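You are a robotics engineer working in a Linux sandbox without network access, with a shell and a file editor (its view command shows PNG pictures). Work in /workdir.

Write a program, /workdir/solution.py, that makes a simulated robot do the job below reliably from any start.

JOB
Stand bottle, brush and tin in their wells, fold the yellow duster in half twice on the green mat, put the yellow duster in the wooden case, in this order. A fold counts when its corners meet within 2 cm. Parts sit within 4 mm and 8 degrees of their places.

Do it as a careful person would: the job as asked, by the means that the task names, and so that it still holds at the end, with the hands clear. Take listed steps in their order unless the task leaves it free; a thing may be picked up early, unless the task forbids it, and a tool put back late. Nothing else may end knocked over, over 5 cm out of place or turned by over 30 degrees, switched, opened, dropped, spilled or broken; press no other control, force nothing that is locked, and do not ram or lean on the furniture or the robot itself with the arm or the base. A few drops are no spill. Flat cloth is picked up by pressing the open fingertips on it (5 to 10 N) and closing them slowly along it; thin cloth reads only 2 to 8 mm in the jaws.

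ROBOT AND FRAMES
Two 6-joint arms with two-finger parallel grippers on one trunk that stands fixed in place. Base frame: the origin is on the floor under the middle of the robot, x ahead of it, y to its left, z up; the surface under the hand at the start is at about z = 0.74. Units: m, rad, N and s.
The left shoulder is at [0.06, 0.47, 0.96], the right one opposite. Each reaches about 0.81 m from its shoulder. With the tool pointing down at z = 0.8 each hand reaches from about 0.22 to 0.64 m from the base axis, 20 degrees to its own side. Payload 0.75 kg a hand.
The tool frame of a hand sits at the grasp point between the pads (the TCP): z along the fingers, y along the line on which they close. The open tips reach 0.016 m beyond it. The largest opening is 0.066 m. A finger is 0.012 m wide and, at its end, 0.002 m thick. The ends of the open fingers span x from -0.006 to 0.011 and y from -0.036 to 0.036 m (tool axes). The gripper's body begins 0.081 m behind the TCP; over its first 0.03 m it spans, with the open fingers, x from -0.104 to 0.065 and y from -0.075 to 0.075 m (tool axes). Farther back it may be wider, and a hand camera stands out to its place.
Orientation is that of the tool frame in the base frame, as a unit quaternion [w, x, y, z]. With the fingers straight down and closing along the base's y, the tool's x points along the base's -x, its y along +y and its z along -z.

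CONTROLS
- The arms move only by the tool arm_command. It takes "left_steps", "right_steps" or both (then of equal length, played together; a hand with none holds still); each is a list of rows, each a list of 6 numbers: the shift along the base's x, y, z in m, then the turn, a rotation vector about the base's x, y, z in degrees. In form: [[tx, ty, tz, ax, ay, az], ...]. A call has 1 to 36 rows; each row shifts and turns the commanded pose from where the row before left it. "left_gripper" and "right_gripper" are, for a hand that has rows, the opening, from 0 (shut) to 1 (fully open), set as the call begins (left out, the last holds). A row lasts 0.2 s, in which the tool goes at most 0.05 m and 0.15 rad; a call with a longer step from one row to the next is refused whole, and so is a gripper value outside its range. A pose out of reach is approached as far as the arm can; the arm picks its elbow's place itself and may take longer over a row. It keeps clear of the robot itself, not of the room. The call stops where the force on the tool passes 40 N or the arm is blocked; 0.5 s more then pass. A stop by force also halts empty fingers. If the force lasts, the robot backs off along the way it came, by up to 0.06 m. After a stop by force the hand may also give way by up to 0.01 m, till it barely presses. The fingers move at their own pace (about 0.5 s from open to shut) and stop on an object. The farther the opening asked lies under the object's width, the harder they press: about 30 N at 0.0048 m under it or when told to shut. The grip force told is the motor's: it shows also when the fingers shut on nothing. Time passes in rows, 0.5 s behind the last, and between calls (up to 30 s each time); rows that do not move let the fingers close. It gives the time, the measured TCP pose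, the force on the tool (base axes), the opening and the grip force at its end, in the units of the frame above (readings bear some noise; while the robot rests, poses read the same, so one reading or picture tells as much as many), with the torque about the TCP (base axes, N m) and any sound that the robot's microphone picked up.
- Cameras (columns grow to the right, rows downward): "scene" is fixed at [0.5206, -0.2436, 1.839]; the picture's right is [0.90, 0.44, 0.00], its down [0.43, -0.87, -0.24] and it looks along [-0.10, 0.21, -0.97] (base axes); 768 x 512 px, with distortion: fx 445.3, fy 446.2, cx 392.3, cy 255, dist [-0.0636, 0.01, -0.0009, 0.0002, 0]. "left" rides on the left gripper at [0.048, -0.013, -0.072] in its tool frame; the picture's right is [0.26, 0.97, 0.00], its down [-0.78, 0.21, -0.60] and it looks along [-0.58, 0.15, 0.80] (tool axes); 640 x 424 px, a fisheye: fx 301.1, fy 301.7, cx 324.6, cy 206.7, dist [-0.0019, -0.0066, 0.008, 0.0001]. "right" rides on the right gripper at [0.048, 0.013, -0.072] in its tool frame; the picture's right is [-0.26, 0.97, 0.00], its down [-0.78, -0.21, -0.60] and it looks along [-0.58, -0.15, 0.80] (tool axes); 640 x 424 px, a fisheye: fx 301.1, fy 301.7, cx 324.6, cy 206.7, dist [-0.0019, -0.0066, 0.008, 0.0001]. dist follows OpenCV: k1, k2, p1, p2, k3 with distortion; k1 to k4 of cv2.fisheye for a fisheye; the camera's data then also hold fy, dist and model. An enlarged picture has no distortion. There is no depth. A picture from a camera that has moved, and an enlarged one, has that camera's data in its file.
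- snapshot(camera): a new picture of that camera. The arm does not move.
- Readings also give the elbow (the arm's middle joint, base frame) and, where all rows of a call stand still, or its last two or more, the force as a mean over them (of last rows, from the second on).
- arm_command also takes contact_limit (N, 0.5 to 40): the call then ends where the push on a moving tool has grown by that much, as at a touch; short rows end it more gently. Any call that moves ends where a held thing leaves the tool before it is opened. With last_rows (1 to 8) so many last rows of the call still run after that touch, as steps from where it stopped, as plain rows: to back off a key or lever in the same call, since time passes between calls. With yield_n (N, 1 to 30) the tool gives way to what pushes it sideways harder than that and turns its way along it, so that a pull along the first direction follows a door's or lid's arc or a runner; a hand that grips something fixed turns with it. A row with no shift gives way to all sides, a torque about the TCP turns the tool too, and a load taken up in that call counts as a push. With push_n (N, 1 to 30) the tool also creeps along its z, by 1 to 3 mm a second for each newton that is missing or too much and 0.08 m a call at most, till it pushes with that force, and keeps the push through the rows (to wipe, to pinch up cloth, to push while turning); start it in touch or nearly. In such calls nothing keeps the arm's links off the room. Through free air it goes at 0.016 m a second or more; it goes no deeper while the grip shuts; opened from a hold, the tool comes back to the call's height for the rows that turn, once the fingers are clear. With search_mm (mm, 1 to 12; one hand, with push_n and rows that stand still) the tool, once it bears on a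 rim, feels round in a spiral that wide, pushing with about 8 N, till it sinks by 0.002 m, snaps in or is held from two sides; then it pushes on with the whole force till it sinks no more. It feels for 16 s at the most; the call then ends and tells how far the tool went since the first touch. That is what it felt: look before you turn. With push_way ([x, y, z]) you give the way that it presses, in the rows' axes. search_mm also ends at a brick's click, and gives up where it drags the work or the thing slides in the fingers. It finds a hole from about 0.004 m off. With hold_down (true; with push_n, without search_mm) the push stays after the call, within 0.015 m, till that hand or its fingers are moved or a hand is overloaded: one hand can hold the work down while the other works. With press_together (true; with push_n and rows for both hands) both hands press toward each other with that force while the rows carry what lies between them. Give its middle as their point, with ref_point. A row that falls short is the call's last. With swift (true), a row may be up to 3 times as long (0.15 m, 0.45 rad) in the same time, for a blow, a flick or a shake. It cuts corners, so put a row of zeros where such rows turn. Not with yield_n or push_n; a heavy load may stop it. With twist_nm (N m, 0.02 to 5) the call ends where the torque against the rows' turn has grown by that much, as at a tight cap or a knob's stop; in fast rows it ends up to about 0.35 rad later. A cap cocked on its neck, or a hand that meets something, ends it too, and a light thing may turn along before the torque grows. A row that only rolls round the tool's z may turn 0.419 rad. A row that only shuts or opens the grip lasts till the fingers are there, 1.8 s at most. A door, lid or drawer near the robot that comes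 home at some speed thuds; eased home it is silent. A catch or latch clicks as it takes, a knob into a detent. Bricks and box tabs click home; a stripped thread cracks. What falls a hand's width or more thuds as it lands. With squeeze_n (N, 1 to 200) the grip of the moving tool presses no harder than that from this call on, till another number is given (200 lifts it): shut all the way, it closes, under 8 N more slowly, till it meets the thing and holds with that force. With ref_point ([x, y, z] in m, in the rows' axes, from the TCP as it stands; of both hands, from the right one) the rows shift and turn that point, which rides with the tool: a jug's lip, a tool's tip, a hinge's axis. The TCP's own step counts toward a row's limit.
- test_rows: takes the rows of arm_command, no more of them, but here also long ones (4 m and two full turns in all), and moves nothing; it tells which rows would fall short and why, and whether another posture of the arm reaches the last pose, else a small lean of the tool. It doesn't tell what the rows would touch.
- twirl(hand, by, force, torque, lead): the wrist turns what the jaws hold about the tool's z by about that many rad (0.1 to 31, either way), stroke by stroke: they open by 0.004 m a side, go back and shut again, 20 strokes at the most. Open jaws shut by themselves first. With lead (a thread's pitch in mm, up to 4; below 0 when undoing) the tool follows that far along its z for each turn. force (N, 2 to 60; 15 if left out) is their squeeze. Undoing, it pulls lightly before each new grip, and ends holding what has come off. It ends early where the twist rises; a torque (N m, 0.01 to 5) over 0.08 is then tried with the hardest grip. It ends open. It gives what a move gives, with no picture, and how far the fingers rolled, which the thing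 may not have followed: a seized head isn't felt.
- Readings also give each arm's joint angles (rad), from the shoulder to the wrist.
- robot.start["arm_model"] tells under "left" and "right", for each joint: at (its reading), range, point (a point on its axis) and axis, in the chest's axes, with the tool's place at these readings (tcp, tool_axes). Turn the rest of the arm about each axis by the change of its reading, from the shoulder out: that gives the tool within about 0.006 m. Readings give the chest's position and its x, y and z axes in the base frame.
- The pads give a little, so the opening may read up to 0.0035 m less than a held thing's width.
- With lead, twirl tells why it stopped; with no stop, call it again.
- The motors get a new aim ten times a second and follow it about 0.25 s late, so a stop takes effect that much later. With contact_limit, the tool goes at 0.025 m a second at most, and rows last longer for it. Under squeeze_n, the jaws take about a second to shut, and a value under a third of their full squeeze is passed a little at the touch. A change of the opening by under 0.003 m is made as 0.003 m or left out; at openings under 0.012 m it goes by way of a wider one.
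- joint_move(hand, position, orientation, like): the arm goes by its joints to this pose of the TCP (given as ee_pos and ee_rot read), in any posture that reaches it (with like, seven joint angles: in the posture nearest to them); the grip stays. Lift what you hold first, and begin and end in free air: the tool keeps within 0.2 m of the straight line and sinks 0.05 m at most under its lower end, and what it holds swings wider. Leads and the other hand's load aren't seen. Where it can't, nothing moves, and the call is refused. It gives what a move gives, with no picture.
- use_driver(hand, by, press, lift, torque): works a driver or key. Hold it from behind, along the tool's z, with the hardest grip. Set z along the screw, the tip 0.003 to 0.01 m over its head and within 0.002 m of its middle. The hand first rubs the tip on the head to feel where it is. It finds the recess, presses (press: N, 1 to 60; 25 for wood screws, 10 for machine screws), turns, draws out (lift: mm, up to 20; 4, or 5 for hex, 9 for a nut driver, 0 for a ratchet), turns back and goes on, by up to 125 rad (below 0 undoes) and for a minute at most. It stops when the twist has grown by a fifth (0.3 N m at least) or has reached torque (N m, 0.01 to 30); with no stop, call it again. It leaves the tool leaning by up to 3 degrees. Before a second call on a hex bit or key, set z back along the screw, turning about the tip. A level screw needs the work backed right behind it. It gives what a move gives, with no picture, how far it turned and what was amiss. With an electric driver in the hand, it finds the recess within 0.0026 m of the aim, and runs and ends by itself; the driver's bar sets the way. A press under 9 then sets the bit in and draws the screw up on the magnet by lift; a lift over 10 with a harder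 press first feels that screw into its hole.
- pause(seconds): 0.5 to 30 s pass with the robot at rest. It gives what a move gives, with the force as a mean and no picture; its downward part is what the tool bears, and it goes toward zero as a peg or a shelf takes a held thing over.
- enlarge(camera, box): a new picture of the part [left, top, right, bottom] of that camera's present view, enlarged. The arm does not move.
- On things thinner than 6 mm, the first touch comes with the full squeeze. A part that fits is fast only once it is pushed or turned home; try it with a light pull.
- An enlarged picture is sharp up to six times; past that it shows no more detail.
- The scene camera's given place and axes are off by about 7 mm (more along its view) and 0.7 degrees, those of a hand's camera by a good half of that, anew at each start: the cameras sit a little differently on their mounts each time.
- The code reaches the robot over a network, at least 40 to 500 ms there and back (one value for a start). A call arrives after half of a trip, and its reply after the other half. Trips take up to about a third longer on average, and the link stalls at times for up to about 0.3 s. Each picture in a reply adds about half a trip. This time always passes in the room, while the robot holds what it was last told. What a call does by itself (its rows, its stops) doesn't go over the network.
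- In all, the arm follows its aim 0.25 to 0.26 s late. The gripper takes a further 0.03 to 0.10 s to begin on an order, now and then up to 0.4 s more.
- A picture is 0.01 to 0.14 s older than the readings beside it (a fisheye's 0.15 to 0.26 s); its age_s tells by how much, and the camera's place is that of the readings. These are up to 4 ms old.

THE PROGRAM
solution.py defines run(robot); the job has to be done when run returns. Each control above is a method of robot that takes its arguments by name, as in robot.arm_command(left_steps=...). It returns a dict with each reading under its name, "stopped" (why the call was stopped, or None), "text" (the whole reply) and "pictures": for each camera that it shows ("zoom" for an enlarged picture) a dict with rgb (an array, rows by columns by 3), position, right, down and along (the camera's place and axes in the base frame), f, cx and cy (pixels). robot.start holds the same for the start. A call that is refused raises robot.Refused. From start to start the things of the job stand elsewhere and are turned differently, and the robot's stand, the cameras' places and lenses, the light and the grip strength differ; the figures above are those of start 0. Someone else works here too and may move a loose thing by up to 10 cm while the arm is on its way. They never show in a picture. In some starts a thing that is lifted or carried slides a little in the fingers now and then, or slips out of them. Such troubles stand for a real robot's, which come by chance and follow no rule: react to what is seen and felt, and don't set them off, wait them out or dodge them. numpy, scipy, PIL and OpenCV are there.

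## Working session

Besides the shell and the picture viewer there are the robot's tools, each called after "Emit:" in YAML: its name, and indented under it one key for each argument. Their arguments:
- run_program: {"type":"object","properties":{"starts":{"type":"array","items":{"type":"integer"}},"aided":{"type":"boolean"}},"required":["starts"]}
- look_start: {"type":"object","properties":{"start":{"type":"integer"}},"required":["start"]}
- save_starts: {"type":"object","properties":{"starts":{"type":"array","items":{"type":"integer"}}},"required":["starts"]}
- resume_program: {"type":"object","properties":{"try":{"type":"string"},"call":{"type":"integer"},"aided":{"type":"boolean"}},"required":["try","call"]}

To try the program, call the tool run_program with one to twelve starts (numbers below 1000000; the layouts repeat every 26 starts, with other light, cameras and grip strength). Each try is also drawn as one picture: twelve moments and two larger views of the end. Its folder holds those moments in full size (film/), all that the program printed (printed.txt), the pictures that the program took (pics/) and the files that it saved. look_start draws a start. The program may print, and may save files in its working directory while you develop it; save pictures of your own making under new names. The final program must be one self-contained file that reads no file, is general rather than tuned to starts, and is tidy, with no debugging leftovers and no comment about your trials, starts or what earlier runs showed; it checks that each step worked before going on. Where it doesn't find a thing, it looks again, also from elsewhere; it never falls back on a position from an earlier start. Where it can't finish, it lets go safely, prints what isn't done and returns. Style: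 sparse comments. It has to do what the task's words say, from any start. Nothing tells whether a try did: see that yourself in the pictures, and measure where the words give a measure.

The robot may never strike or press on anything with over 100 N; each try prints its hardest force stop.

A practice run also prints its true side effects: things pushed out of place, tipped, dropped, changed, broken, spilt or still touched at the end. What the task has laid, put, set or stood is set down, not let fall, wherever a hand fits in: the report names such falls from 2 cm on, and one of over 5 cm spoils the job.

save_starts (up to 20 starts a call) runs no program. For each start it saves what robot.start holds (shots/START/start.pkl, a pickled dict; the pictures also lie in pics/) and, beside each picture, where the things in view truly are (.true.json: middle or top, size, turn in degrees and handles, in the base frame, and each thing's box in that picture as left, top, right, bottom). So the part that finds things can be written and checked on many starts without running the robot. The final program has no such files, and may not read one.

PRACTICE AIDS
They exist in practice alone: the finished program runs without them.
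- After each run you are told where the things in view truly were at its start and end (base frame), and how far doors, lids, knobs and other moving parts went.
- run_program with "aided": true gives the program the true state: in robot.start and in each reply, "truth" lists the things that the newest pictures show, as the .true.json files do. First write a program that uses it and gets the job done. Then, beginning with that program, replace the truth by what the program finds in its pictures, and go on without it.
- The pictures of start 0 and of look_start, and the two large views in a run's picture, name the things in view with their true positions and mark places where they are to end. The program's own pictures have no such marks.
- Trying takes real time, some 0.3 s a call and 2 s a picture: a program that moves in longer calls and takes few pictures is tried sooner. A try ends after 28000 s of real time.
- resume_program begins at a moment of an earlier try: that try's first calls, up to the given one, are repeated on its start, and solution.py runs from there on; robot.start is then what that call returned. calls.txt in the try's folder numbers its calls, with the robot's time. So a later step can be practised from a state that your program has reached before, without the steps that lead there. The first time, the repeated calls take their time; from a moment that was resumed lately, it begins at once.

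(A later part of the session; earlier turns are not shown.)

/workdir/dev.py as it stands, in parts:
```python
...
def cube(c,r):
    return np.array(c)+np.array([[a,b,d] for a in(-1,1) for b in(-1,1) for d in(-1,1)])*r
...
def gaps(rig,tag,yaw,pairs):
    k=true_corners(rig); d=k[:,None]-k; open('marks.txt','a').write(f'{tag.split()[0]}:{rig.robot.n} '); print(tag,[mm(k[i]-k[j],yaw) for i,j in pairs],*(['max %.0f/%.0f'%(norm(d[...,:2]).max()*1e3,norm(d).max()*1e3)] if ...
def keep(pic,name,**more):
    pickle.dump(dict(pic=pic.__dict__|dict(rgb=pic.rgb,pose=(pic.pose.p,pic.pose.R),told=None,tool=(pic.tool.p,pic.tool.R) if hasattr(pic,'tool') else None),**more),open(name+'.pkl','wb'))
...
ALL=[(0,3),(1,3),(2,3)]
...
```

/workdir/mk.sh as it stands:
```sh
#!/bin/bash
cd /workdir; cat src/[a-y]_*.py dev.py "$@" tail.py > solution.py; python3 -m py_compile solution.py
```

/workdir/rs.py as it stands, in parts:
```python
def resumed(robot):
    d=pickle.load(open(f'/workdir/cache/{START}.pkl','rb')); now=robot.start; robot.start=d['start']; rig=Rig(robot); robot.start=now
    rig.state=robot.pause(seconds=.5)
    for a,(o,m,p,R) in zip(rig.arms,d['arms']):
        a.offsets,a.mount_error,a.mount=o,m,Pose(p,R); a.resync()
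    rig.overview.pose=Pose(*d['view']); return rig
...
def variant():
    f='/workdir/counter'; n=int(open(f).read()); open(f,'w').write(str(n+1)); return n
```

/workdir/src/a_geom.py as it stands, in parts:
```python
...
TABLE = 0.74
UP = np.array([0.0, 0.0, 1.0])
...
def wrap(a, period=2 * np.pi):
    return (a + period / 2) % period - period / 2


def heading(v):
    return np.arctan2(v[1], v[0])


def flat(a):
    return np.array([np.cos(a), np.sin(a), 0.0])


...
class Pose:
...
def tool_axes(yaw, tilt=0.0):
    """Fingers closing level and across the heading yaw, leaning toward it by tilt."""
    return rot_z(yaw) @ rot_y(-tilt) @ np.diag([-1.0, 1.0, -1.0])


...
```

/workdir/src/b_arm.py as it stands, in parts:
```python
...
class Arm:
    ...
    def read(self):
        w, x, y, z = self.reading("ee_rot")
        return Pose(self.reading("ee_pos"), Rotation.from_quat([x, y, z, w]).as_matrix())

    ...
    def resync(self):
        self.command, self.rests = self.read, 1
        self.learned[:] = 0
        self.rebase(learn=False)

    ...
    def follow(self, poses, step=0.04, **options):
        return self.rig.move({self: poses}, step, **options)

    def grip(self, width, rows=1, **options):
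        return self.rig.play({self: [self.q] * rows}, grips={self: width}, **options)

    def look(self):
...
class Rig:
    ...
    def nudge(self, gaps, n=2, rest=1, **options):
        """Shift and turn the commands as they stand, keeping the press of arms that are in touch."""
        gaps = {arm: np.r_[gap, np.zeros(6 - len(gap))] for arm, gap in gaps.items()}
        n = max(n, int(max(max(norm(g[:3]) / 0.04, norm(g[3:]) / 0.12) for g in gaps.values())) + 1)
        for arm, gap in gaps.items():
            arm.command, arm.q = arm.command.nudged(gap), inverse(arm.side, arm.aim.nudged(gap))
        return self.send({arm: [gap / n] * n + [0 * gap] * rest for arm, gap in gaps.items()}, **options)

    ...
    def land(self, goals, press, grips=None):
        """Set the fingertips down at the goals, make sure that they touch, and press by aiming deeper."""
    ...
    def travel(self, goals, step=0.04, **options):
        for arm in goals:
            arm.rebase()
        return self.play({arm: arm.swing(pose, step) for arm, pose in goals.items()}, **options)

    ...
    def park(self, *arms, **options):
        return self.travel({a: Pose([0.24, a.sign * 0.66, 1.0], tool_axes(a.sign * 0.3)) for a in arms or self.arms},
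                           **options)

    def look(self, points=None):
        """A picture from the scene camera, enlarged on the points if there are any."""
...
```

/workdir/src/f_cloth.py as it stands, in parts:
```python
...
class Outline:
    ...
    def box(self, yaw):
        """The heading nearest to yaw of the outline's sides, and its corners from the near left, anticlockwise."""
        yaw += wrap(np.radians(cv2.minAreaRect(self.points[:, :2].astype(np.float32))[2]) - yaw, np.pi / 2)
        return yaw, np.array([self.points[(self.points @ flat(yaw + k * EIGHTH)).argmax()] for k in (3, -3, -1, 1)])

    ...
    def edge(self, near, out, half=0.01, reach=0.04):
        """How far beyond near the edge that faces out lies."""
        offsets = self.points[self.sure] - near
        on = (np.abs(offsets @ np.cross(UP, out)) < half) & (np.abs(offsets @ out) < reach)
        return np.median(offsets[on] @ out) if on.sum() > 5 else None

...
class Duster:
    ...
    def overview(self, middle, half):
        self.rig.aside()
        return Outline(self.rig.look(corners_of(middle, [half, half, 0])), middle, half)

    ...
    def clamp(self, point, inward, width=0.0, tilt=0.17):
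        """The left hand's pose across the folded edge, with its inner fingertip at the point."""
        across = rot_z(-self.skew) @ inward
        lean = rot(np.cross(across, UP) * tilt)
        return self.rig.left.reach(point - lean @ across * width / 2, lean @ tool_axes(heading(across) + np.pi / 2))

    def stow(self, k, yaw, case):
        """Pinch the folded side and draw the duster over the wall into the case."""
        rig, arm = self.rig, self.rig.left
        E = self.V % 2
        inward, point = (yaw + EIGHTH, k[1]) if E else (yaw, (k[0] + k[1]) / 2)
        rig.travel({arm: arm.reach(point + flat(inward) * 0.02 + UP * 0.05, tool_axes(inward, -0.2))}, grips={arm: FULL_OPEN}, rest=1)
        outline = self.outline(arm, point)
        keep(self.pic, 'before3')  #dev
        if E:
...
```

```bash
cd /workdir; cat dev.py tail.py rs.py e37.py p2.py p3.py lg.py; sed -n '/def stow/,$p' old/f_cloth_082.py
```

```text
import os, builtins
def print(*a,**k):
    if '/runs/' in os.getcwd():
        with open('log.txt','a') as f: builtins.print(*a,file=f)
    else: builtins.print(*a,**k)
START=int(os.getcwd().split('start')[-1]) if '/runs/' in os.getcwd() else 0
np.set_printoptions(precision=3,suppress=True,linewidth=200)
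import pickle, json
def dump(tag,arm,goal=None):
    r=arm.pose; s=''
    if goal is not None: g=goal.gap(r); s=f'err {np.round(g[:3]*1e3,1)} {np.round(np.degrees(g[3:]),1)}'
    print(tag,arm.side[0],'t',arm.rig.state['t'],r.p.round(4),s,'F',arm.reading('force'),'w',arm.width,arm.rig.state['stopped'] or '')
def thing(r,name,key='centre'):
    return next((t for t in r['truth'] if t['name']==name and key in t),None)
def cube(c,r):
    return np.array(c)+np.array([[a,b,d] for a in(-1,1) for b in(-1,1) for d in(-1,1)])*r
def load(path):
    p=json.load(open(path+'.json')); p['rgb']=cv2.imread(path+'.png')[...,::-1].copy(); return Picture(p)
def save_state(rig,case,name='state.pkl',**more):
    o=rig.overview
    pickle.dump(dict(arms=[(a.offsets,a.mount_error,a.mount.p,a.mount.R) for a in rig.arms],case=(case.p,case.R),view=(o.pose.p,o.pose.R),start=rig.robot.start,**more),open(name,'wb'))
def restore(robot,path):
    d=pickle.load(open(path,'rb')); now=robot.start; robot.start=d['start']; rig=Rig(robot); robot.start=now
    rig.state=robot.pause(seconds=.5)
    for a,(o,m,p,R) in zip(rig.arms,d['arms']):
        a.offsets,a.mount_error,a.mount=o,m,Pose(p,R); a.resync()
    rig.overview.pose=Pose(*d['view'])
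    return rig,Pose(*d['case']),d
def surveyed(robot):
    rig=Rig(robot); rig.park(); f=f'/workdir/cache/{START}.pkl'
    if os.path.exists(f):
        d=pickle.load(open(f,'rb'))
        for a,(o,m,p,R) in zip(rig.arms,d['arms']):
            a.q=a.q+o-a.offsets; a.offsets,a.mount_error=o,m
        rig.overview.pose=Pose(*d['view']); return rig,Pose(*d['case'])
    sv=Survey(rig,find_case(rig)); sv.run(); save_state(rig,sv.case); return rig,sv.case
def true_corners(rig):
    t=thing(rig.robot.enlarge(camera='scene',box=rig.overview.box(cube(getattr(rig,'where',[.42,.05,TABLE]),[.25,.35,0]))),'yellow duster'); rig.true=np.array(t['own_corners']); return rig.true
def mm(v,yaw=0): return (np.asarray(v)@rot_z(yaw)*1e3).round().astype(int).tolist()
def gaps(rig,tag,yaw,pairs):
    k=true_corners(rig); d=k[:,None]-k; open('marks.txt','a').write(f'{tag.split()[0]}:{rig.robot.n} '); print(tag,[mm(k[i]-k[j],yaw) for i,j in pairs],*(['max %.0f/%.0f'%(norm(d[...,:2]).max()*1e3,norm(d).max()*1e3)] if len(pairs)>2 else []))
def keep(pic,name,**more):
    pickle.dump(dict(pic=pic.__dict__|dict(rgb=pic.rgb,pose=(pic.pose.p,pic.pose.R),told=None,tool=(pic.tool.p,pic.tool.R) if hasattr(pic,'tool') else None),**more),open(name+'.pkl','wb'))
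def fetch(path):
    d=pickle.load(open(path,'rb')); p=Picture.__new__(Picture); p.__dict__.update(d['pic']); p.pose=p.told=Pose(*p.pose); p.tool=p.tool and Pose(*p.tool); return p,d
def slide(rig,case,goal):
    L=rig.left; way=case.R.T@unit(goal-case.p); best=None
    for w in (way,-way):
        p=w/np.abs(w[:2]/(CASE_HALF-WALL/2)).max()
        side=0 if abs(p[0])>CASE_HALF[0]-WALL else 1
        p[1-side]=np.clip(p[1-side],*[(-.105,.045),(-.08,.08)][1-side])
        d=norm(case@p-SHOULDER['left'])
        if best is None or d<best[0]: best=d,p,side
    _,p,side=best; R=tool_axes(case.yaw+[-np.pi/2,0][side]); p=case@p+UP*.013
    P=L.reach(p,R); rig.travel({L:P+UP*.1},grips={L:.035}); L.follow([P+UP*.03,P],.02); L.grip(0,4)
    L.follow([L.reach(p+(goal-case.p)*t,R) for t in np.linspace(0,1,5)[1:]],.015,free=False); L.grip(.03,3); L.follow([L.aim+UP*.1],free=False)
NAMES=dict(bottle='fluid bottle',brush='record brush',tin='putty tin',case='wooden case')
def tcase(r):
    t=thing(r,'wooden case','top')
    if t: R=rot_z(np.radians(t['yaw']+90)); return Pose(np.array(t['top'])+R@[.029,0,-.005],R)
def tpose(t,name):
    return Pose(np.array(t['centre'])-UP*t['size'][2]/2,rot_z(np.radians(t['yaw']+90*(name=='case'))))
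def check(b,part):
    r=b.rig.robot.snapshot(camera='left')
    if 'truth' not in r: return ''
    t,c=thing(r,NAMES[part.name]),tcase(r)
    return 'T%s/%d'%(mm((c@part.well).p-tpose(t,part.name).p),t['tilt']) if t and c else 'T?'
ALL=[(0,3),(1,3),(2,3)]
def cloth_ready(robot):
    rig,case=surveyed(robot); b=Bench(rig,case); b.parts=[]; b.see_case=lambda guess=None: b.set_case(guess or b.case)
    b.slide(Pose([.40,.52,TABLE])); del b.see_case
    return rig,b

_run=run
class Counting:
    def __init__(s,r): s.__dict__.update(r=r,n=0)
    def __setattr__(s,k,v): setattr(s.r,k,v)
    def __getattr__(s,k):
        f=getattr(s.r,k)
        if k in ('start','Refused'): return f
        def g(*a,**kw): s.__dict__['n']+=1; return f(*a,**kw)
        return g
def run(robot):
    import traceback
    try: _run(Counting(robot))
    except Exception as e: print('EXC',repr(e),[(f.name,f.lineno) for f in traceback.extract_tb(e.__traceback__)[-3:]])
def resumed(robot):
    d=pickle.load(open(f'/workdir/cache/{START}.pkl','rb')); now=robot.start; robot.start=d['start']; rig=Rig(robot); robot.start=now
    rig.state=robot.pause(seconds=.5)
    for a,(o,m,p,R) in zip(rig.arms,d['arms']):
        a.offsets,a.mount_error,a.mount=o,m,Pose(p,R); a.resync()
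    rig.overview.pose=Pose(*d['view']); return rig
def aim_at(arm,eye,target,roll=0):
    along=unit(target-eye); best=None
    for r in np.linspace(-np.pi,np.pi,25):
        right=unit(np.cross(along,UP)); R=np.array([right,np.cross(along,right),along]).T@rot_z(r)
        P=Pose(eye,R)@arm.camera.inv(); sc=min(slack(inverse(arm.side,P)),.2)-.05*abs(r)+min(0,(P@hand_points(.066))[:,2].min()-TABLE-.03)*20
        if best is None or sc>best[0]: best=sc,P
    return best[1]
def variant():
    f='/workdir/counter'; n=int(open(f).read()); open(f,'w').write(str(n+1)); return n
def run(robot):
    rig,b=cloth_ready(robot); d=Duster(rig); L,R=rig.arms; b.see_case(); d.V=[2,3,10,22,0,13,5,28,7,29,36,39,48,16,25,8,24,6,14,34].index(START); print('V',d.V%2)
    yaw,k=d.overview(np.array([.5,-.17,TABLE]),.33).box(0)
    below,yaw=d.first_fold(k,yaw)
    yaw,k=d.overview((below[L]+below[R])/2+flat(yaw)*.06,.22).box(yaw)
    G,s,v=d.second_fold(k[1],k[0]); m=G+(v-s)*.065
    o=d.overview(m,.12); gaps(rig,'MAT',heading(s),ALL); keep(rig.look(cube(m,[.11,.11,0])),'mat',true=rig.true)
    yaw,k=o.box(heading(s)); rig.where=[.45,.3,TABLE]
    d.stow(k,yaw,b.case); rig.park(L); rig.travel({R:Pose([.35,-.1,.9],tool_axes(.5))}); keep(rig.look(cube(b.case.p,[.17,.17,0])),'case')
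def run(robot):
    rig,case=surveyed(robot); b=Bench(rig,case); b.see_case(); b.locate(b.parts)
    goal=b.working_place(); print('work',mm(goal.p)[:2])
    def retry(f,p):
        for _ in range(3):
            try: return f()
            except Slipped as e:
                print('SLIPPED',check(b,p)); b.arm.grip(.066,2); b.rise(); b.locate([p])
    for p in b.in_the_way(goal): retry(lambda:b.put_aside(p,b.free_spot(p,goal)),p)
    b.slide(goal)
    for p in b.parts: retry(lambda:b.insert(p),p)
    rig.park()

    r=robot.snapshot(camera='scene'); c=tcase(r); print('END',[(mm((c@p.well).p-tpose(t,p.name).p)[2],t['tilt']) for p in b.parts for t in [thing(r,NAMES[p.name])] if t and c])
def run(robot):
    rig,case=surveyed(robot); b=Bench(rig,case); b.see_case(); b.locate(b.parts); home=b.case
    goal=b.working_place()
    def retry(f,p):
        for _ in range(3):
            try: return f()
            except Slipped as e:
                print('SLIPPED',check(b,p)); b.arm.grip(.066,2); b.rise(); b.locate([p])
    for p in b.in_the_way(goal): retry(lambda:b.put_aside(p,b.free_spot(p,goal)),p)
    b.slide(goal)
    for p in b.parts: retry(lambda:b.insert(p),p)
    print('PARTS')
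    b.slide(Pose([.5,.53,TABLE],rot_z(EIGHTH)))
    d=Duster(rig); L,R=rig.arms
    yaw,k=d.overview(np.array([.5,-.17,TABLE]),.33).box(0)
    below,yaw=d.first_fold(k,yaw); gaps(rig,'e1',yaw,[(0,3),(1,2)])
    yaw,k=d.overview((below[L]+below[R])/2+flat(yaw)*.06,.22).box(yaw)
    G,s,v=d.second_fold(k[1],k[0]); m=G+(v-s)*.062; gaps(rig,'e2',heading(s),ALL)
    d.pat(G,unit(s-v)); o=d.overview(m,.11); gaps(rig,'pat',heading(s),ALL)
    yaw,k=o.box(heading(s)); rig.where=[.45,.3,TABLE]
    d.stow(k[3],unit(k[3]-k[1]),b.case); rig.park(); gaps(rig,'CASE',0,ALL); keep(rig.look(cube(b.case.p,[.17,.17,0])),'case')
    b.slide(home); gaps(rig,'HOME',0,ALL)
import sys,re,glob,os
run=sys.argv[1]; skip=tuple(sys.argv[2].split(',')) if len(sys.argv)>2 and sys.argv[2] else ('@',); after=sys.argv[3] if len(sys.argv)>3 else None
for d in sorted(glob.glob(f'runs/{run}_start*'),key=lambda d:int(d.split('start')[1])):
    out=[]; L=[l.strip() for l in open(d+'/log.txt')]
    if after: L=L[L.index(after)+1:] if after in L else L[-3:]
    for l in L:
        if l.startswith(skip): continue
        l=l.replace(', ',',').replace('],[',';').replace('[','').replace(']','').replace("'",'')
        out.append(l[:230] if not l.startswith('STOP') else l[:45])
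    print(d.split('start')[1]+' '+'|'.join(out))
    def stow(self, edge, s, case):
        """Pinch the middle of the folded edge and draw the duster over the wall into the case."""
        rig, arm = self.rig, self.rig.left
        depth, width, tilt = 0.02, 0.033, 0.17
        self.skew = max(0, wrap(heading(s) - heading(edge - s * 0.04 - SHOULDER["left"])) + np.pi / 2 - 2.72)
        rig.travel({arm: self.clamp(edge + s * (depth - 0.01) + UP * 0.05, s, width, tilt)}, grips={arm: width}, rest=1)
        outline = self.outline(arm, edge)
        point = edge + s * (depth - ((outline and outline.edge(edge, -s, 0.02)) or 0))
        keep(self.pic, 'before3')  #dev
        rig.land({arm: self.clamp(point + UP * width * np.sin(tilt), s, width, tilt)}, 0.003)
        for opening in [*np.linspace(width, 0.009, 6)[1:], 0.0]:
            ahead = (point - arm.tip) @ s - max(opening, 0.004) / 2 + 0.001
            rig.nudge({arm: s * np.clip(ahead, 0, 0.008)}, 2, 1, grips={arm: opening})
        rig.nudge({arm: np.zeros(3)}, 2, 0)
        arm.resync()
        keep(arm.look(), 'shut3'); gaps(rig, 'shut %.2f %.2f %.1f' % (self.skew, arm.q[5], arm.width * 1e3), heading(s), ALL)  #dev
        arm.follow([self.clamp(point - s * 0.005 + UP * 0.02, s, 0, tilt), self.clamp(point - s * 0.025 + UP * 0.04, s, 0, 0.3)],
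                   0.01, free=False, holding=True)
        way, middle = case.R[:, 1], case @ [-0.03, 0, 0]
        route, at, facing = [], point - s * 0.025, heading(-s)
        profile = np.array([(-0.18, 0.04, 0.3), (-0.12, 0.06, 0.45), (0.0, 0.06, 0.45), (0.045, 0.045, 0.35), (0.056, 0.016, 0.2)])
        while (at - middle) @ way < 0.04:
            lead = np.clip(wrap(heading(middle + way * ((at - middle) @ way + 0.09) - at) - facing, 2 * np.pi), -0.9, 0.9)
            at, facing = at + flat(facing + lead) * 0.01, facing + 0.01 * np.sin(lead) / 0.085
            high, lean = (np.interp((at - middle) @ way, profile[:, 0], profile[:, i]) for i in (1, 2))
            route.append(self.clamp(at + UP * high, -flat(facing), 0, lean))
            if (at - middle) @ way > -0.16 and not hasattr(self, 'f'): self.f = len(route), facing  #dev
        arm.follow(route[:self.f[0]], 0.012, holding=True, rest=1); route = route[self.f[0]:]  #dev
        gaps(rig, 'turned %d' % np.degrees(self.f[1]), heading(-way), ALL); keep(rig.look(cube(arm.tip, [.15, .15, 0])), 'turned')  #dev
        arm.follow(route + [self.clamp(middle + way * 0.056 + UP * 0.016, -way, 0, 0.2)], 0.012, holding=True, rest=1)
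        keep(arm.look(), 'in')  #dev
        arm.grip(0.018, 5)
        arm.follow([arm.aim + UP * 0.02, arm.aim + UP * 0.09], 0.01)
        gaps(rig, 'CASE', heading(-way), ALL); print(mm(case.inv() @ rig.true[3])[:2])  #dev
```

```bash
cd /workdir; python3 lg.py 082 wall,case,at,off,moved,land,astride,scoop,STOP,below,own,h1,stair,dep,up2,out,pin,held,blunt,e2,iron,G,shift,F,tip,e1; cat sp.py cz.py; sed -n '/def stow/,$p' old/f_cloth_057.py; python3 cz.py 082 mat,turned,case 2 3 10 22 0
```

```text
0 V 0|MAT 6,7,4;-2,9,14;0,1,8 max 9/17|shut 0.24 -2.76 2.6 10,5,4;3,10,10;-2,5,8 max 11/14|turned -264 8,6,4;0,11,8;-6,9,8 max 14/15|CASE 2,10,5;-5,14,11;-19,21,8 max 28/30|0,-65
2 V 0|MAT 0,10,0;18,25,1;12,25,2 max 31/31|shut 0.41 -2.75 1.9 3,10,0;23,20,2;11,25,4 max 30/30|turned -267 3,9,0;21,22,2;3,27,5 max 30/30|CASE 6,7,0;28,15,12;-3,44,0 max 44/44|-11,-72
3 V 1|MAT 0,6,1;16,26,8;11,12,3 max 30/31|shut 0.38 -2.76 1.7 0,6,0;18,24,6;6,15,4 max 30/31|turned -269 2,5,1;15,26,4;-10,22,5 max 30/30|CASE 5,6,0;20,25,3;-14,32,0 max 35/35|10,-75
5 V 0|MAT 3,9,2;10,26,13;4,23,12 max 28/31|shut 0.58 -2.76 2.2 7,6,1;18,24,10;11,24,10 max 30/32|turned -272 7,7,0;18,25,8;6,28,8 max 31/32|CASE 12,5,0;25,24,8;-8,50,5 max 50/51|-4,-72
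7 V 0|MAT 5,5,3;6,14,14;7,-3,8 max 17/21|shut 0.20 -2.73 8.6 6,6,3;6,14,14;6,-3,8 max 17/21|turned -264 5,6,3;1,12,15;1,-2,7 max 14/19|CASE 1,8,6;-3,14,15;-7,3,9 max 14/21|17,-69
10 V 0|MAT 5,9,0;11,13,9;10,-1,2 max 17/19|shut 0.37 -2.73 4.2 7,8,0;7,12,11;4,-1,3 max 14/18|turned -267 5,9,0;4,12,10;2,1,3 max 13/16|CASE 3,9,0;0,15,8;-7,9,7 max 15/17|17,-76
13 V 1|MAT 1,9,1;-13,19,0;-11,7,7 max 23/23|shut 0.37 -2.75 2.3 3,6,1;-14,15,2;-12,-3,5 max 20/20|turned -267 2,6,1;-17,13,0;-12,-4,5 max 21/21|CASE 0,8,2;-19,19,1;-19,7,7 max 27/27|-10,-82
22 V 1|MAT 5,4,1;6,18,6;2,16,7 max 18/19|shut 0.33 -2.75 2.9 6,3,0;4,15,5;-4,16,6 max 16/17|turned -269 6,3,0;2,15,5;-6,16,7 max 18/19|CASE 4,2,0;-1,14,6;-9,16,7 max 19/20|7,-77
28 V 1|MAT 1,4,0;6,20,2;1,20,3 max 20/20|shut 0.36 -2.74 3.8 3,4,1;5,19,3;1,20,4 max 20/21|turned -268 2,5,0;-2,20,2;-7,25,4 max 26/26|CASE 0,4,1;-6,21,0;-12,27,1 max 30/30|2,-69
29 V 1|MAT 7,4,1;4,7,4;-4,13,5 max 14/15|shut 0.23 -2.76 3.0 9,3,1;6,6,4;-2,15,4 max 16/16|turned -265 8,4,1;3,7,4;-9,17,4 max 21/22|CASE 2,7,2;-3,12,6;-16,25,1 max 30/30|10,-73
import sys,glob; exec(open('base.py').read())
run,cols,w=sys.argv[1],int(sys.argv[2]),int(sys.argv[3]); ims=[]
for a in sys.argv[4:]:
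    s,n=a.split(':'); f=sorted(glob.glob(f'runs/{run}_start{s}/{n}.pkl'))
    if not f: continue
    p,d=fetch(f[-1]); im=((p.rgb/255.)**.8*255).astype(np.uint8); cv2.putText(im,s+os.path.basename(f[-1])[:-4],(5,20),0,.7,(255,255,255),2); ims.append(im)
sheet(ims,cols,w)
import sys,glob; exec(open('base.py').read())
run=sys.argv[1]; names=sys.argv[2].split(','); ims=[]
for s in sys.argv[3:]:
    t=fetch(f'runs/{run}_start{s}/mat.pkl')[1]['true']
    for n in names:
        p,d=fetch(f'runs/{run}_start{s}/{n}.pkl'); c=p.project(t.mean(0)); r=int(norm(p.project(t.mean(0)+[.04,0,0])-c))
        im=cv2.getRectSubPix(p.rgb,(2*r,2*r),tuple(map(float,c))); im=cv2.resize(im,(300,300),interpolation=cv2.INTER_CUBIC).astype(float)
        im=np.clip((im-im.mean())*1.5+140,0,255).astype(np.uint8); cv2.putText(im,s+n,(5,20),0,.7,(255,255,255),2); ims.append(im)
sheet(ims,6,300)
    def stow(self, corner, out, case):
        """Take all four corners and draw the duster over the wall into the case."""
        rig, arm, depth = self.rig, self.rig.left, 0.023
        axes = tool_axes(heading(-out))
        rig.travel({arm: arm.reach(corner - out * depth, axes) + UP * 0.05}, grips={arm: FULL_OPEN}, rest=1)
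        seen = self.find_corner(arm, corner, out)
        point = (corner if seen is None else seen) - out * depth
        keep(self.pic, 'before3', true=true_corners(rig)); print('deep', [mm(k - rig.true[3], heading(out))[:2] for k in [*rig.true[:3], point]])  #dev
        self.scoop({arm: arm.reach(point, axes, FULL_OPEN)}, 0.005)
        rig.lift([arm], 0.035, rest=1)
        keep(arm.look(), 'up3', true=true_corners(rig), corner=point + out * depth); gaps(rig, 'up', heading(out), ALL)  #dev
        way, middle = flat(case.yaw + EIGHTH), case @ [-0.04, 0, FLOOR]
        route = [(middle + way * ahead + UP * high) for ahead, high in
                 [(-0.2, 0.05), (-0.08, 0.06), (0.02, 0.055), (0.075, 0.03), (0.078, 0.008)]]
        arm.follow([arm.reach(p, tool_axes(heading(-way))) for p in route], 0.015, rest=1)
        gaps(rig, 'in', heading(way), ALL)  #dev
        arm.grip(0.03, 4)
        arm.follow([arm.aim + UP * 0.02, arm.aim + UP * 0.07], 0.01)
        gaps(rig, 'free', heading(way), ALL)  #dev
        self.pat(at_height(route[-1] + way * depth, TABLE + FLOOR), way)
        gaps(rig, 'CASE', heading(way), ALL)  #dev
```

View /workdir/v/a.png

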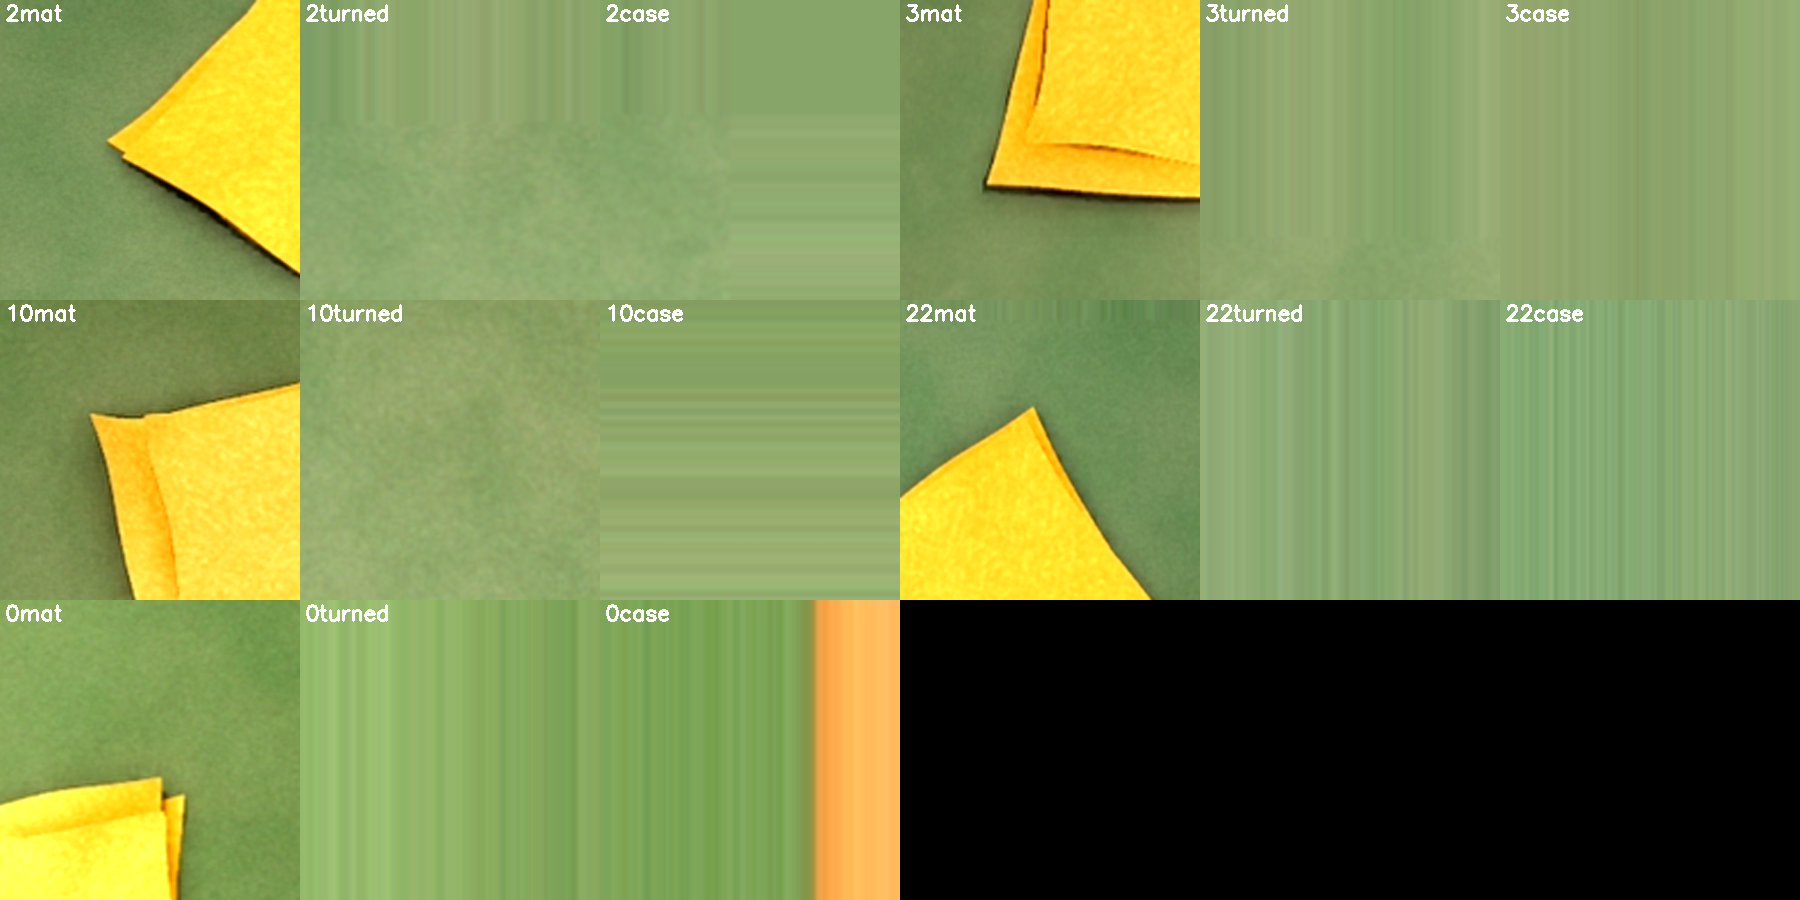

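```bash
cd /workdir; python3 sp.py 082 4 420 5:mat 5:shut3 5:turned 5:case 7:mat 7:shut3 7:turned 7:case 29:mat 29:shut3 29:turned 29:case
```

```text
(no output)
```

View /workdir/v/a.png

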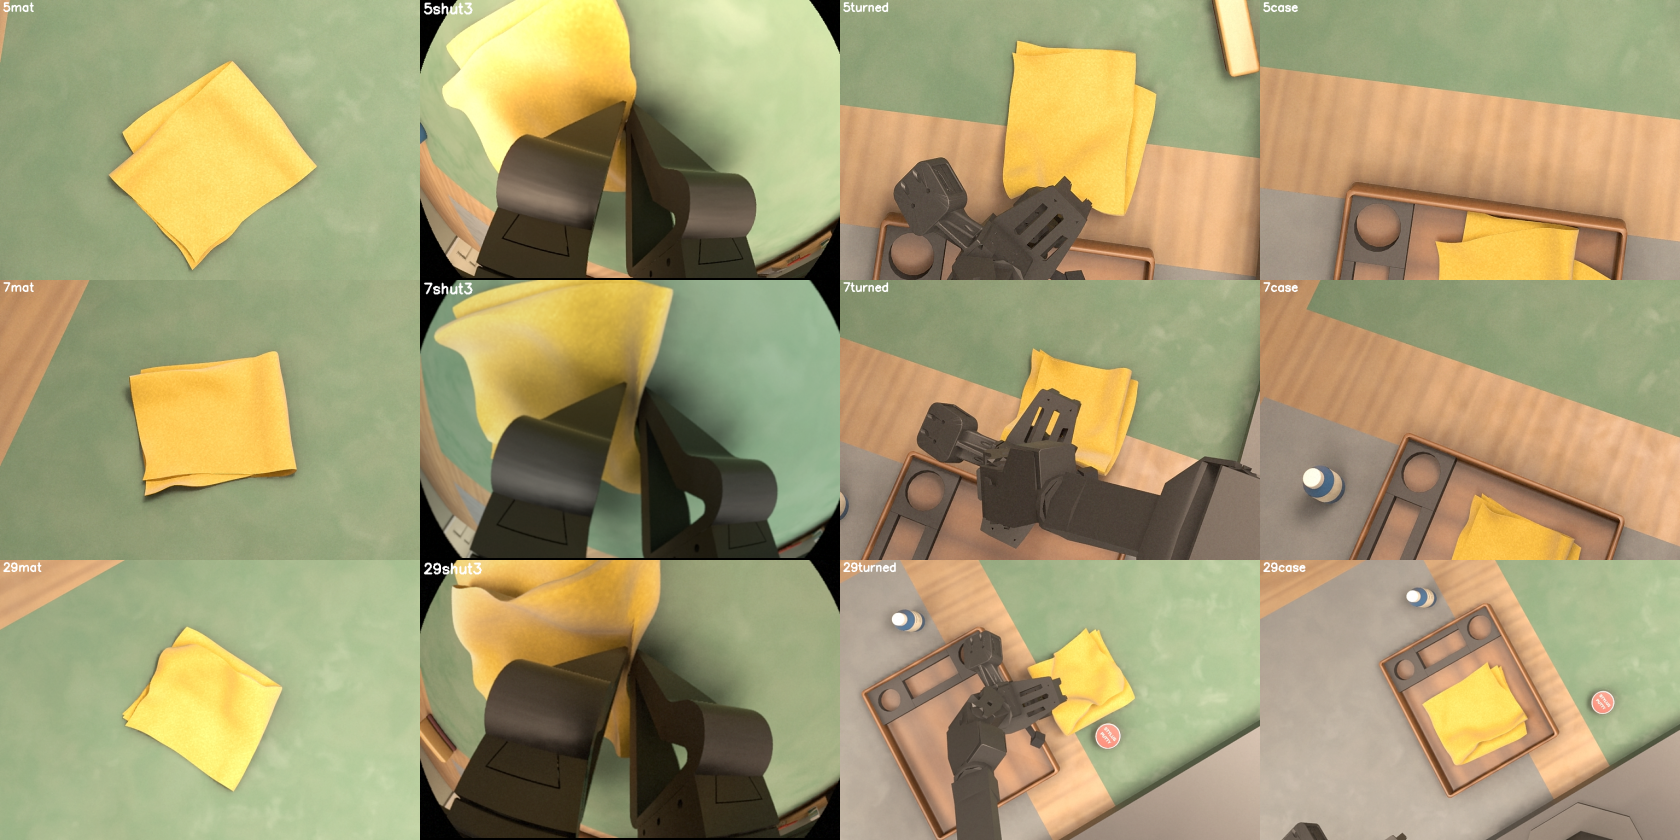

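```bash
cd /workdir; cat e41.py e40.py; for s in 2 3 10 22 0 13 5 28 7 29 36 39; do echo $s $(cat runs/091_start$s/marks.txt); done; python3 lg.py 091 wall,case,at,off,moved,land,astride,scoop,STOP,below,own,h1,stair,dep,up2,out,pin,held,blunt,e2,iron,G,shift,F,tip,e1,shut,turned,V; grep -n "def stow" -A1 old/*.py
```

```text
def run(robot):
    rig=resumed(robot); d=Duster(rig); L,R=rig.arms; rig.where=[.45,.25,TABLE]; V=variant()
    yaw,k=d.overview(np.array([.5,.08,TABLE]),.15).box(.5); gaps(rig,'0',yaw,ALL)
    E=k[1]; inward=yaw+EIGHTH
    rig.travel({L:L.reach(E+flat(inward)*.02+UP*.05,tool_axes(inward,-.2))},grips={L:FULL_OPEN},rest=1)
    E2=d.find_corner(L,E,-flat(inward)); keep(d.pic,'E'); print(mm(E2-E)); E=E2
    P=d.around(L,E,inward,-.2,.024); L.follow([P+UP*.04]); d.scoop({L:P}); gaps(rig,'shut',yaw,ALL); keep(L.look(),'shut')
    at=at_height(L.tip,TABLE); facing=inward-np.pi; skew=wrap(heading(np.cross(P.R[:,1],UP))-inward,np.pi)
    def pose(at,facing,h): return L.reach(at+UP*h,tool_axes(facing+np.pi+skew,0))
    L.follow([P+UP*.012],.008,free=False); at=at+flat(facing)*.015; L.follow([pose(at,facing,.03)],.008); gaps(rig,'up',yaw,ALL)
    route=[]; way=np.array([0,1.,0]); middle=np.array([.36,.52,TABLE])
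    while at[1]<.35:
        lead=wrap(heading(middle+way*((at-middle)@way+.1)-at)-facing); lead=-.9 if lead>1.2 else np.clip(lead,-.9,.9)
        at,facing=at+flat(facing+lead)*.01,facing+.01*np.sin(lead)/.1; route.append(pose(at,facing,.03))
    L.follow(route,.012,holding=True,rest=1); gaps(rig,'turned',facing+np.pi-EIGHTH,ALL); keep(rig.look(cube(L.tip-way*.08,[.13,.13,0])),'turned'); route=[]
    while at[1]<.575:
        lead=0 if at[1]<.47 else wrap(heading(np.array([.42,.58,TABLE])-at)-facing)
        at,facing=at+flat(facing+lead)*.01,facing+.01*np.sin(lead)/.1; route.append(pose(at,facing,np.interp(at[1],[.35,.38,.55,.575],[.03,.05,.05,.03])))
    L.follow(route+[pose(at,facing,.012)],.012,holding=True,rest=1)
    L.grip(0.02, 5); L.follow([L.aim + UP * 0.02, L.aim + UP * 0.09], 0.01)
    gaps(rig,'CASE',facing+np.pi-EIGHTH,ALL); rig.park(L); keep(rig.look(cube(middle,[.12,.12,0])),'case'); rig.travel({R:Pose([.35,-.1,.9],tool_axes(.5))})
def run(robot):
    rig=resumed(robot); d=Duster(rig); L,R=rig.arms; rig.where=[.45,.3,TABLE]; V=variant()%5
    way=np.array([0,1.,0]); middle=np.array([.37,.52,TABLE]); d.skew=wrap(-heading(-L.pose.R[:,0])); d.skew={5:.58,2:.41,0:.24}[START]
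    k0=true_corners(rig).copy()
    prof=[[(-.12,.042,.3),(.03,.042,.3),(.056,.016,.2)],
          [(-.12,.08,.45),(-.08,.095,.5),(-.03,.095,.5),(.02,.07,.45),(.045,.045,.35),(.056,.016,.2)],
          [(-.14,.09,.45),(-.12,.13,.5),(-.1,.17,.5),(-.075,.17,.5),(-.06,.125,.5),(-.02,.1,.5),(.02,.07,.45),(.045,.045,.35),(.056,.016,.2)],
          [(-.12,.06,.45),(0,.06,.45),(.045,.045,.35),(.056,.016,.2)],
          [(-.12,.042,.7),(.03,.042,.7),(.056,.02,.6)]][V]
    L.follow([d.clamp(middle+way*a+UP*h,-way,0,l) for a,h,l in prof],.04 if V==3 else .012,holding=True,rest=1)
    L.grip(0.018, 5); L.follow([L.aim + UP * 0.02, L.aim + UP * 0.09], 0.01)
    k=true_corners(rig); print(V,[mm((k[i]-k[3])-(k0[i]-k0[3]),-np.pi/2)[:2] for i in range(3)]); rig.park(L); keep(rig.look(cube(middle,[.12,.12,0])),'case'); rig.travel({R:Pose([.35,-.1,.9],tool_axes(.5))})
2 h1:41 e1:44 up2:66 held:71 e2:75 iron:91 MAT:101 shut:112 turned:116 CASE:121
3 h1:45 e1:48 up2:72 held:77 e2:81 iron:96 MAT:106 shut:119 turned:124 CASE:129
10 h1:40 e1:43 up2:66 held:71 e2:75 iron:91 MAT:101 shut:112 turned:116 CASE:121
22 h1:40 e1:43 up2:65 held:70 e2:74 iron:89 MAT:99 shut:110 turned:115 CASE:120
0 h1:42 e1:45 up2:67 held:72 e2:76 iron:91 MAT:101 shut:112 turned:116 CASE:121
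13 h1:49 e1:52 up2:74 held:79 e2:83 iron:98 MAT:108 shut:119 turned:124 CASE:129
5 h1:41 e1:44 up2:66 held:71 e2:75 iron:90 MAT:100 shut:111 turned:116 CASE:121
28 h1:43 e1:46 up2:69 held:74 e2:78 iron:93 MAT:103 shut:114 turned:119 CASE:124
7 h1:42 e1:45 up2:67 held:72 e2:76 iron:91 MAT:101 shut:112 turned:116 CASE:121
29 h1:41 e1:44 up2:67 held:72 e2:76 iron:92 MAT:102 shut:113 turned:118 CASE:123
36 h1:40 e1:43 up2:65 held:70 e2:74 iron:91 MAT:101 shut:112 turned:117 CASE:122
39 h1:41 e1:44 up2:66 held:71 e2:75 iron:90 MAT:100 shut:111 turned:116 CASE:121
0 MAT -1,11,3;16,0,3;11,-3,4 max 20/20|CASE 8,6,5;22,-12,4;-17,4,4 max 42/42
2 MAT 3,10,2;9,1,7;0,-4,6 max 15/15|CASE 16,4,4;18,-5,13;-28,16,6 max 51/51
3 MAT 5,-1,4;10,-9,11;6,-20,7 max 21/22|CASE 13,-5,6;14,-26,11;15,-33,6 max 36/37
5 MAT -3,5,1;2,16,7;-6,13,7 max 16/18|CASE 5,3,3;3,15,6;-6,20,5 max 21/21
7 MAT 3,7,3;3,-7,10;-7,-10,8 max 20/21|CASE 15,4,3;12,-15,15;-19,-17,4 max 40/40
10 MAT 6,6,3;-17,-24,18;-5,-27,17 max 37/40|CASE 18,2,4;2,-18,16;-16,-30,6 max 47/47
13 MAT 11,4,1;-5,-1,10;-7,-5,9 max 20/22|CASE 5,0,2;-13,-23,17;-5,-31,5 max 32/32
22 MAT 1,10,0;4,-2,6;1,-9,6 max 18/19|CASE -3,0,3;0,-29,6;-2,-40,4 max 40/40
28 MAT -9,6,1;20,-10,6;7,-4,8 max 33/33|CASE -17,9,1;11,-12,4;-31,12,0 max 48/49
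29 MAT 0,5,0;15,-4,2;10,-8,3 max 18/18|CASE 6,-1,0;14,-18,8;-1,-7,4 max 23/24
36 MAT -12,8,0;8,5,7;2,-4,4 max 21/22|CASE -1,2,0;26,-5,7;-10,11,4 max 39/40
39 MAT 5,7,2;-1,-3,11;-10,-12,6 max 24/25|CASE 2,6,3;-2,-17,11;-11,-27,6 max 35/35
old/f_cloth_053.py:252:    def stow(self, corner, out, case):
old/f_cloth_053.py-253-        """Take all four corners and draw the duster over the wall into the case."""
--
old/f_cloth_057.py:304:    def stow(self, corner, out, case):
old/f_cloth_057.py-305-        """Take all four corners and draw the duster over the wall into the case."""
--
old/f_cloth_074.py:341:    def stow(self, edge, s, case):
old/f_cloth_074.py-342-        """Pinch the middle of the folded edge and draw the duster over the wall into the case."""
--
old/f_cloth_079.py:346:    def stow(self, edge, s, case):
old/f_cloth_079.py-347-        """Pinch the middle of the folded edge and draw the duster over the wall into the case."""
--
old/f_cloth_082.py:372:    def stow(self, edge, s, case):
old/f_cloth_082.py-373-        """Pinch the middle of the folded edge and draw the duster over the wall into the case."""
```

```bash
cd /workdir; cp src/f_cloth.py old/f_cloth_091.py; python3 - <<'E'
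s=open('src/f_cloth.py').read()
i=s.index('    def stow(self, k, yaw, case):')
s=s[:i]+'''    def stow(self, k, yaw, case, aside=0.055, depth=0.026, tilt=0.17):
        """Pinch the open side and draw the duster over the wall into the case."""
        rig, arm = self.rig, self.rig.left
        s, v = flat(yaw), flat(yaw - np.pi / 2)
        edge, width, self.skew = k[3] - s * aside, depth + 0.014, 0.0
        rig.travel({arm: self.clamp(edge + v * (depth - 0.01) + UP * 0.05, v, width, tilt)}, grips={arm: width}, rest=1)
        outline = self.outline(arm, edge)
        point = edge + v * (depth - ((outline and outline.edge(edge, -v, 0.02)) or 0))
        keep(self.pic, 'before3')  #dev
        rig.land({arm: self.clamp(point + UP * width * np.sin(tilt), v, width, tilt)}, 0.003)
        for opening in [*np.linspace(width, 0.009, 7)[1:], 0.0]:
            ahead = (point - arm.tip) @ v - max(opening, 0.004) / 2 + 0.001
            rig.nudge({arm: v * np.clip(ahead, 0, 0.008)}, 2, 1, grips={arm: opening})
        rig.nudge({arm: np.zeros(3)}, 2, 0)
        arm.resync()
        keep(arm.look(), 'shut3'); gaps(rig, 'shut %.1f' % (arm.width * 1e3), yaw, ALL)  #dev
        arm.follow([self.clamp(point - v * 0.005 + UP * 0.02, v, 0, tilt), self.clamp(point - v * 0.025 + UP * 0.04, v, 0, 0.3)],
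                   0.01, free=False, holding=True, rest=1)
        keep(arm.look(), 'up3'); gaps(rig, 'up', yaw, ALL)  #dev
        way, middle = case.R[:, 1], case @ [-0.025, 0, 0]
        route, at, facing = [], point - v * 0.025, heading(-v)
        profile = np.array([(-0.18, 0.04, 0.3), (-0.12, 0.05, 0.45), (0.0, 0.05, 0.45), (0.035, 0.045, 0.35), (0.05, 0.016, 0.2)])
        while (at - middle) @ way < 0.035:
            lead = np.clip(wrap(heading(middle + way * ((at - middle) @ way + 0.09) - at) - facing, 2 * np.pi), -0.9, 0.9)
            at, facing = at + flat(facing + lead) * 0.01, facing + 0.01 * np.sin(lead) / 0.085
            high, lean = (np.interp((at - middle) @ way, profile[:, 0], profile[:, i]) for i in (1, 2))
            route.append(self.clamp(at + UP * high, -flat(facing), 0, lean))
            if (at - middle) @ way > -0.16 and not hasattr(self, 'f'): self.f = len(route), facing  #dev
        arm.follow(route[:self.f[0]], 0.012, holding=True, rest=1); route = route[self.f[0]:]  #dev
        gaps(rig, 'turned', self.f[1] - np.pi / 2, ALL); keep(rig.look(cube(arm.tip - way * .05, [.12, .12, 0])), 'turned')  #dev
        arm.follow(route + [self.clamp(middle + way * 0.05 + UP * 0.016, -way, 0, 0.2)], 0.012, holding=True, rest=1)
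        keep(arm.look(), 'in'); gaps(rig, 'in', case.yaw, ALL)  #dev
        arm.grip(0.022, 5)
        arm.follow([arm.aim + UP * 0.02, arm.aim + UP * 0.09], 0.01)
        gaps(rig, 'CASE', case.yaw, ALL)  #dev
'''
open('src/f_cloth.py','w').write(s)
E
cat > e42.py <<'E'
def run(robot):
    rig=resumed(robot); d=Duster(rig); L,R=rig.arms; rig.where=[.45,.25,TABLE]; V=variant()
    yaw,k=d.overview(np.array([.5,.08,TABLE]),.15).box(.5); gaps(rig,'0',yaw,ALL); keep(rig.look(cube(k.mean(0),[.11,.11,0])),'mat',true=rig.true)
    case=Pose([.40,.52,TABLE])
    d.stow(k,yaw,case,*[(.055,.026,.17),(.04,.022,.17),(.055,.026,.4)][V%3]); rig.park(L); keep(rig.look(cube(case.p,[.14,.14,0])),'case'); rig.travel({R:Pose([.35,-.1,.9],tool_axes(.5))})
E
echo 0 > counter; ./mk.sh rs.py e42.py
```

```text
(no output)
```

Emit:
resume_program:
  try: "091_start29"
  call: 102
  aided: true

```text
start 29: the program ran to its end; ended at 202 s after 37 calls; force stops 2, the hardest at 40 N; side effects: none; picture: runs/092_start29/film.png
truly, at the start (base frame, m): fluid bottle middle [0.598, 0.371, 0.782], turned 158.0 degrees; record brush middle [0.685, 0.352, 0.759], turned 141.0 degrees; putty tin middle [0.308, 0.308, 0.757], turned 151.0 degrees; yellow duster middle [0.498, -0.175, 0.74], its own corners [[0.372, -0.02, 0.741], [0.362, -0.309, 0.741], [0.615, -0.323, 0.741], [0.625, -0.035, 0.743]], 100% lying open; green mat top [0.435, 0.02, 0.74], turned 90.0 degrees; wooden case top [0.496, 0.16, 0.745], turned -90.0 degrees
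truly, at the end (base frame, m): fluid bottle middle [0.584, 0.506, 0.782], turned 36.0 degrees; record brush middle [0.685, 0.352, 0.759], turned 141.0 degrees; putty tin middle [0.273, 0.326, 0.757], turned -160.0 degrees; yellow duster middle [0.354, 0.526, 0.75], its own corners [[0.404, 0.597, 0.746], [0.421, 0.592, 0.754], [0.412, 0.593, 0.756], [0.405, 0.587, 0.745]], 27% lying open; green mat top [0.435, 0.02, 0.74], turned 90.0 degrees; wooden case top [0.365, 0.52, 0.745], turned -91.0 degrees; wooden case middle [0.394, 0.52, 0.755], turned -91.0 degrees; scrap tray middle [0.49, -0.45, 0.752], turned -90.0 degrees
```

```bash
cd /workdir; cat runs/092_start29/log.txt; python3 sp.py 092 4 420 29:mat 29:before3 29:shut3 29:up3 29:turned 29:in 29:case
```

```text
0 [[0, 5, 0], [15, -4, 2], [10, -8, 3]] max 18/18
land ['1.3>0.3 F9']
land ['0.3>0.3 F12']
STOP row 3 (left hand): the held thing left the tool; the commanded pose is now the 
shut 2.6 [[7, -6, 13], [22, -8, 11], [17, -6, 16]] max 24/26
up [[7, -4, 13], [24, -11, 9], [16, -8, 14]] max 26/28
turned [[7, -3, 15], [24, -10, 10], [16, -6, 16]] max 26/28
in [[8, -3, 15], [22, -1, 10], [10, 2, 17]] max 22/24
CASE [[-1, 10, 1], [16, 5, 9], [7, 6, 11]] max 18/19
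```

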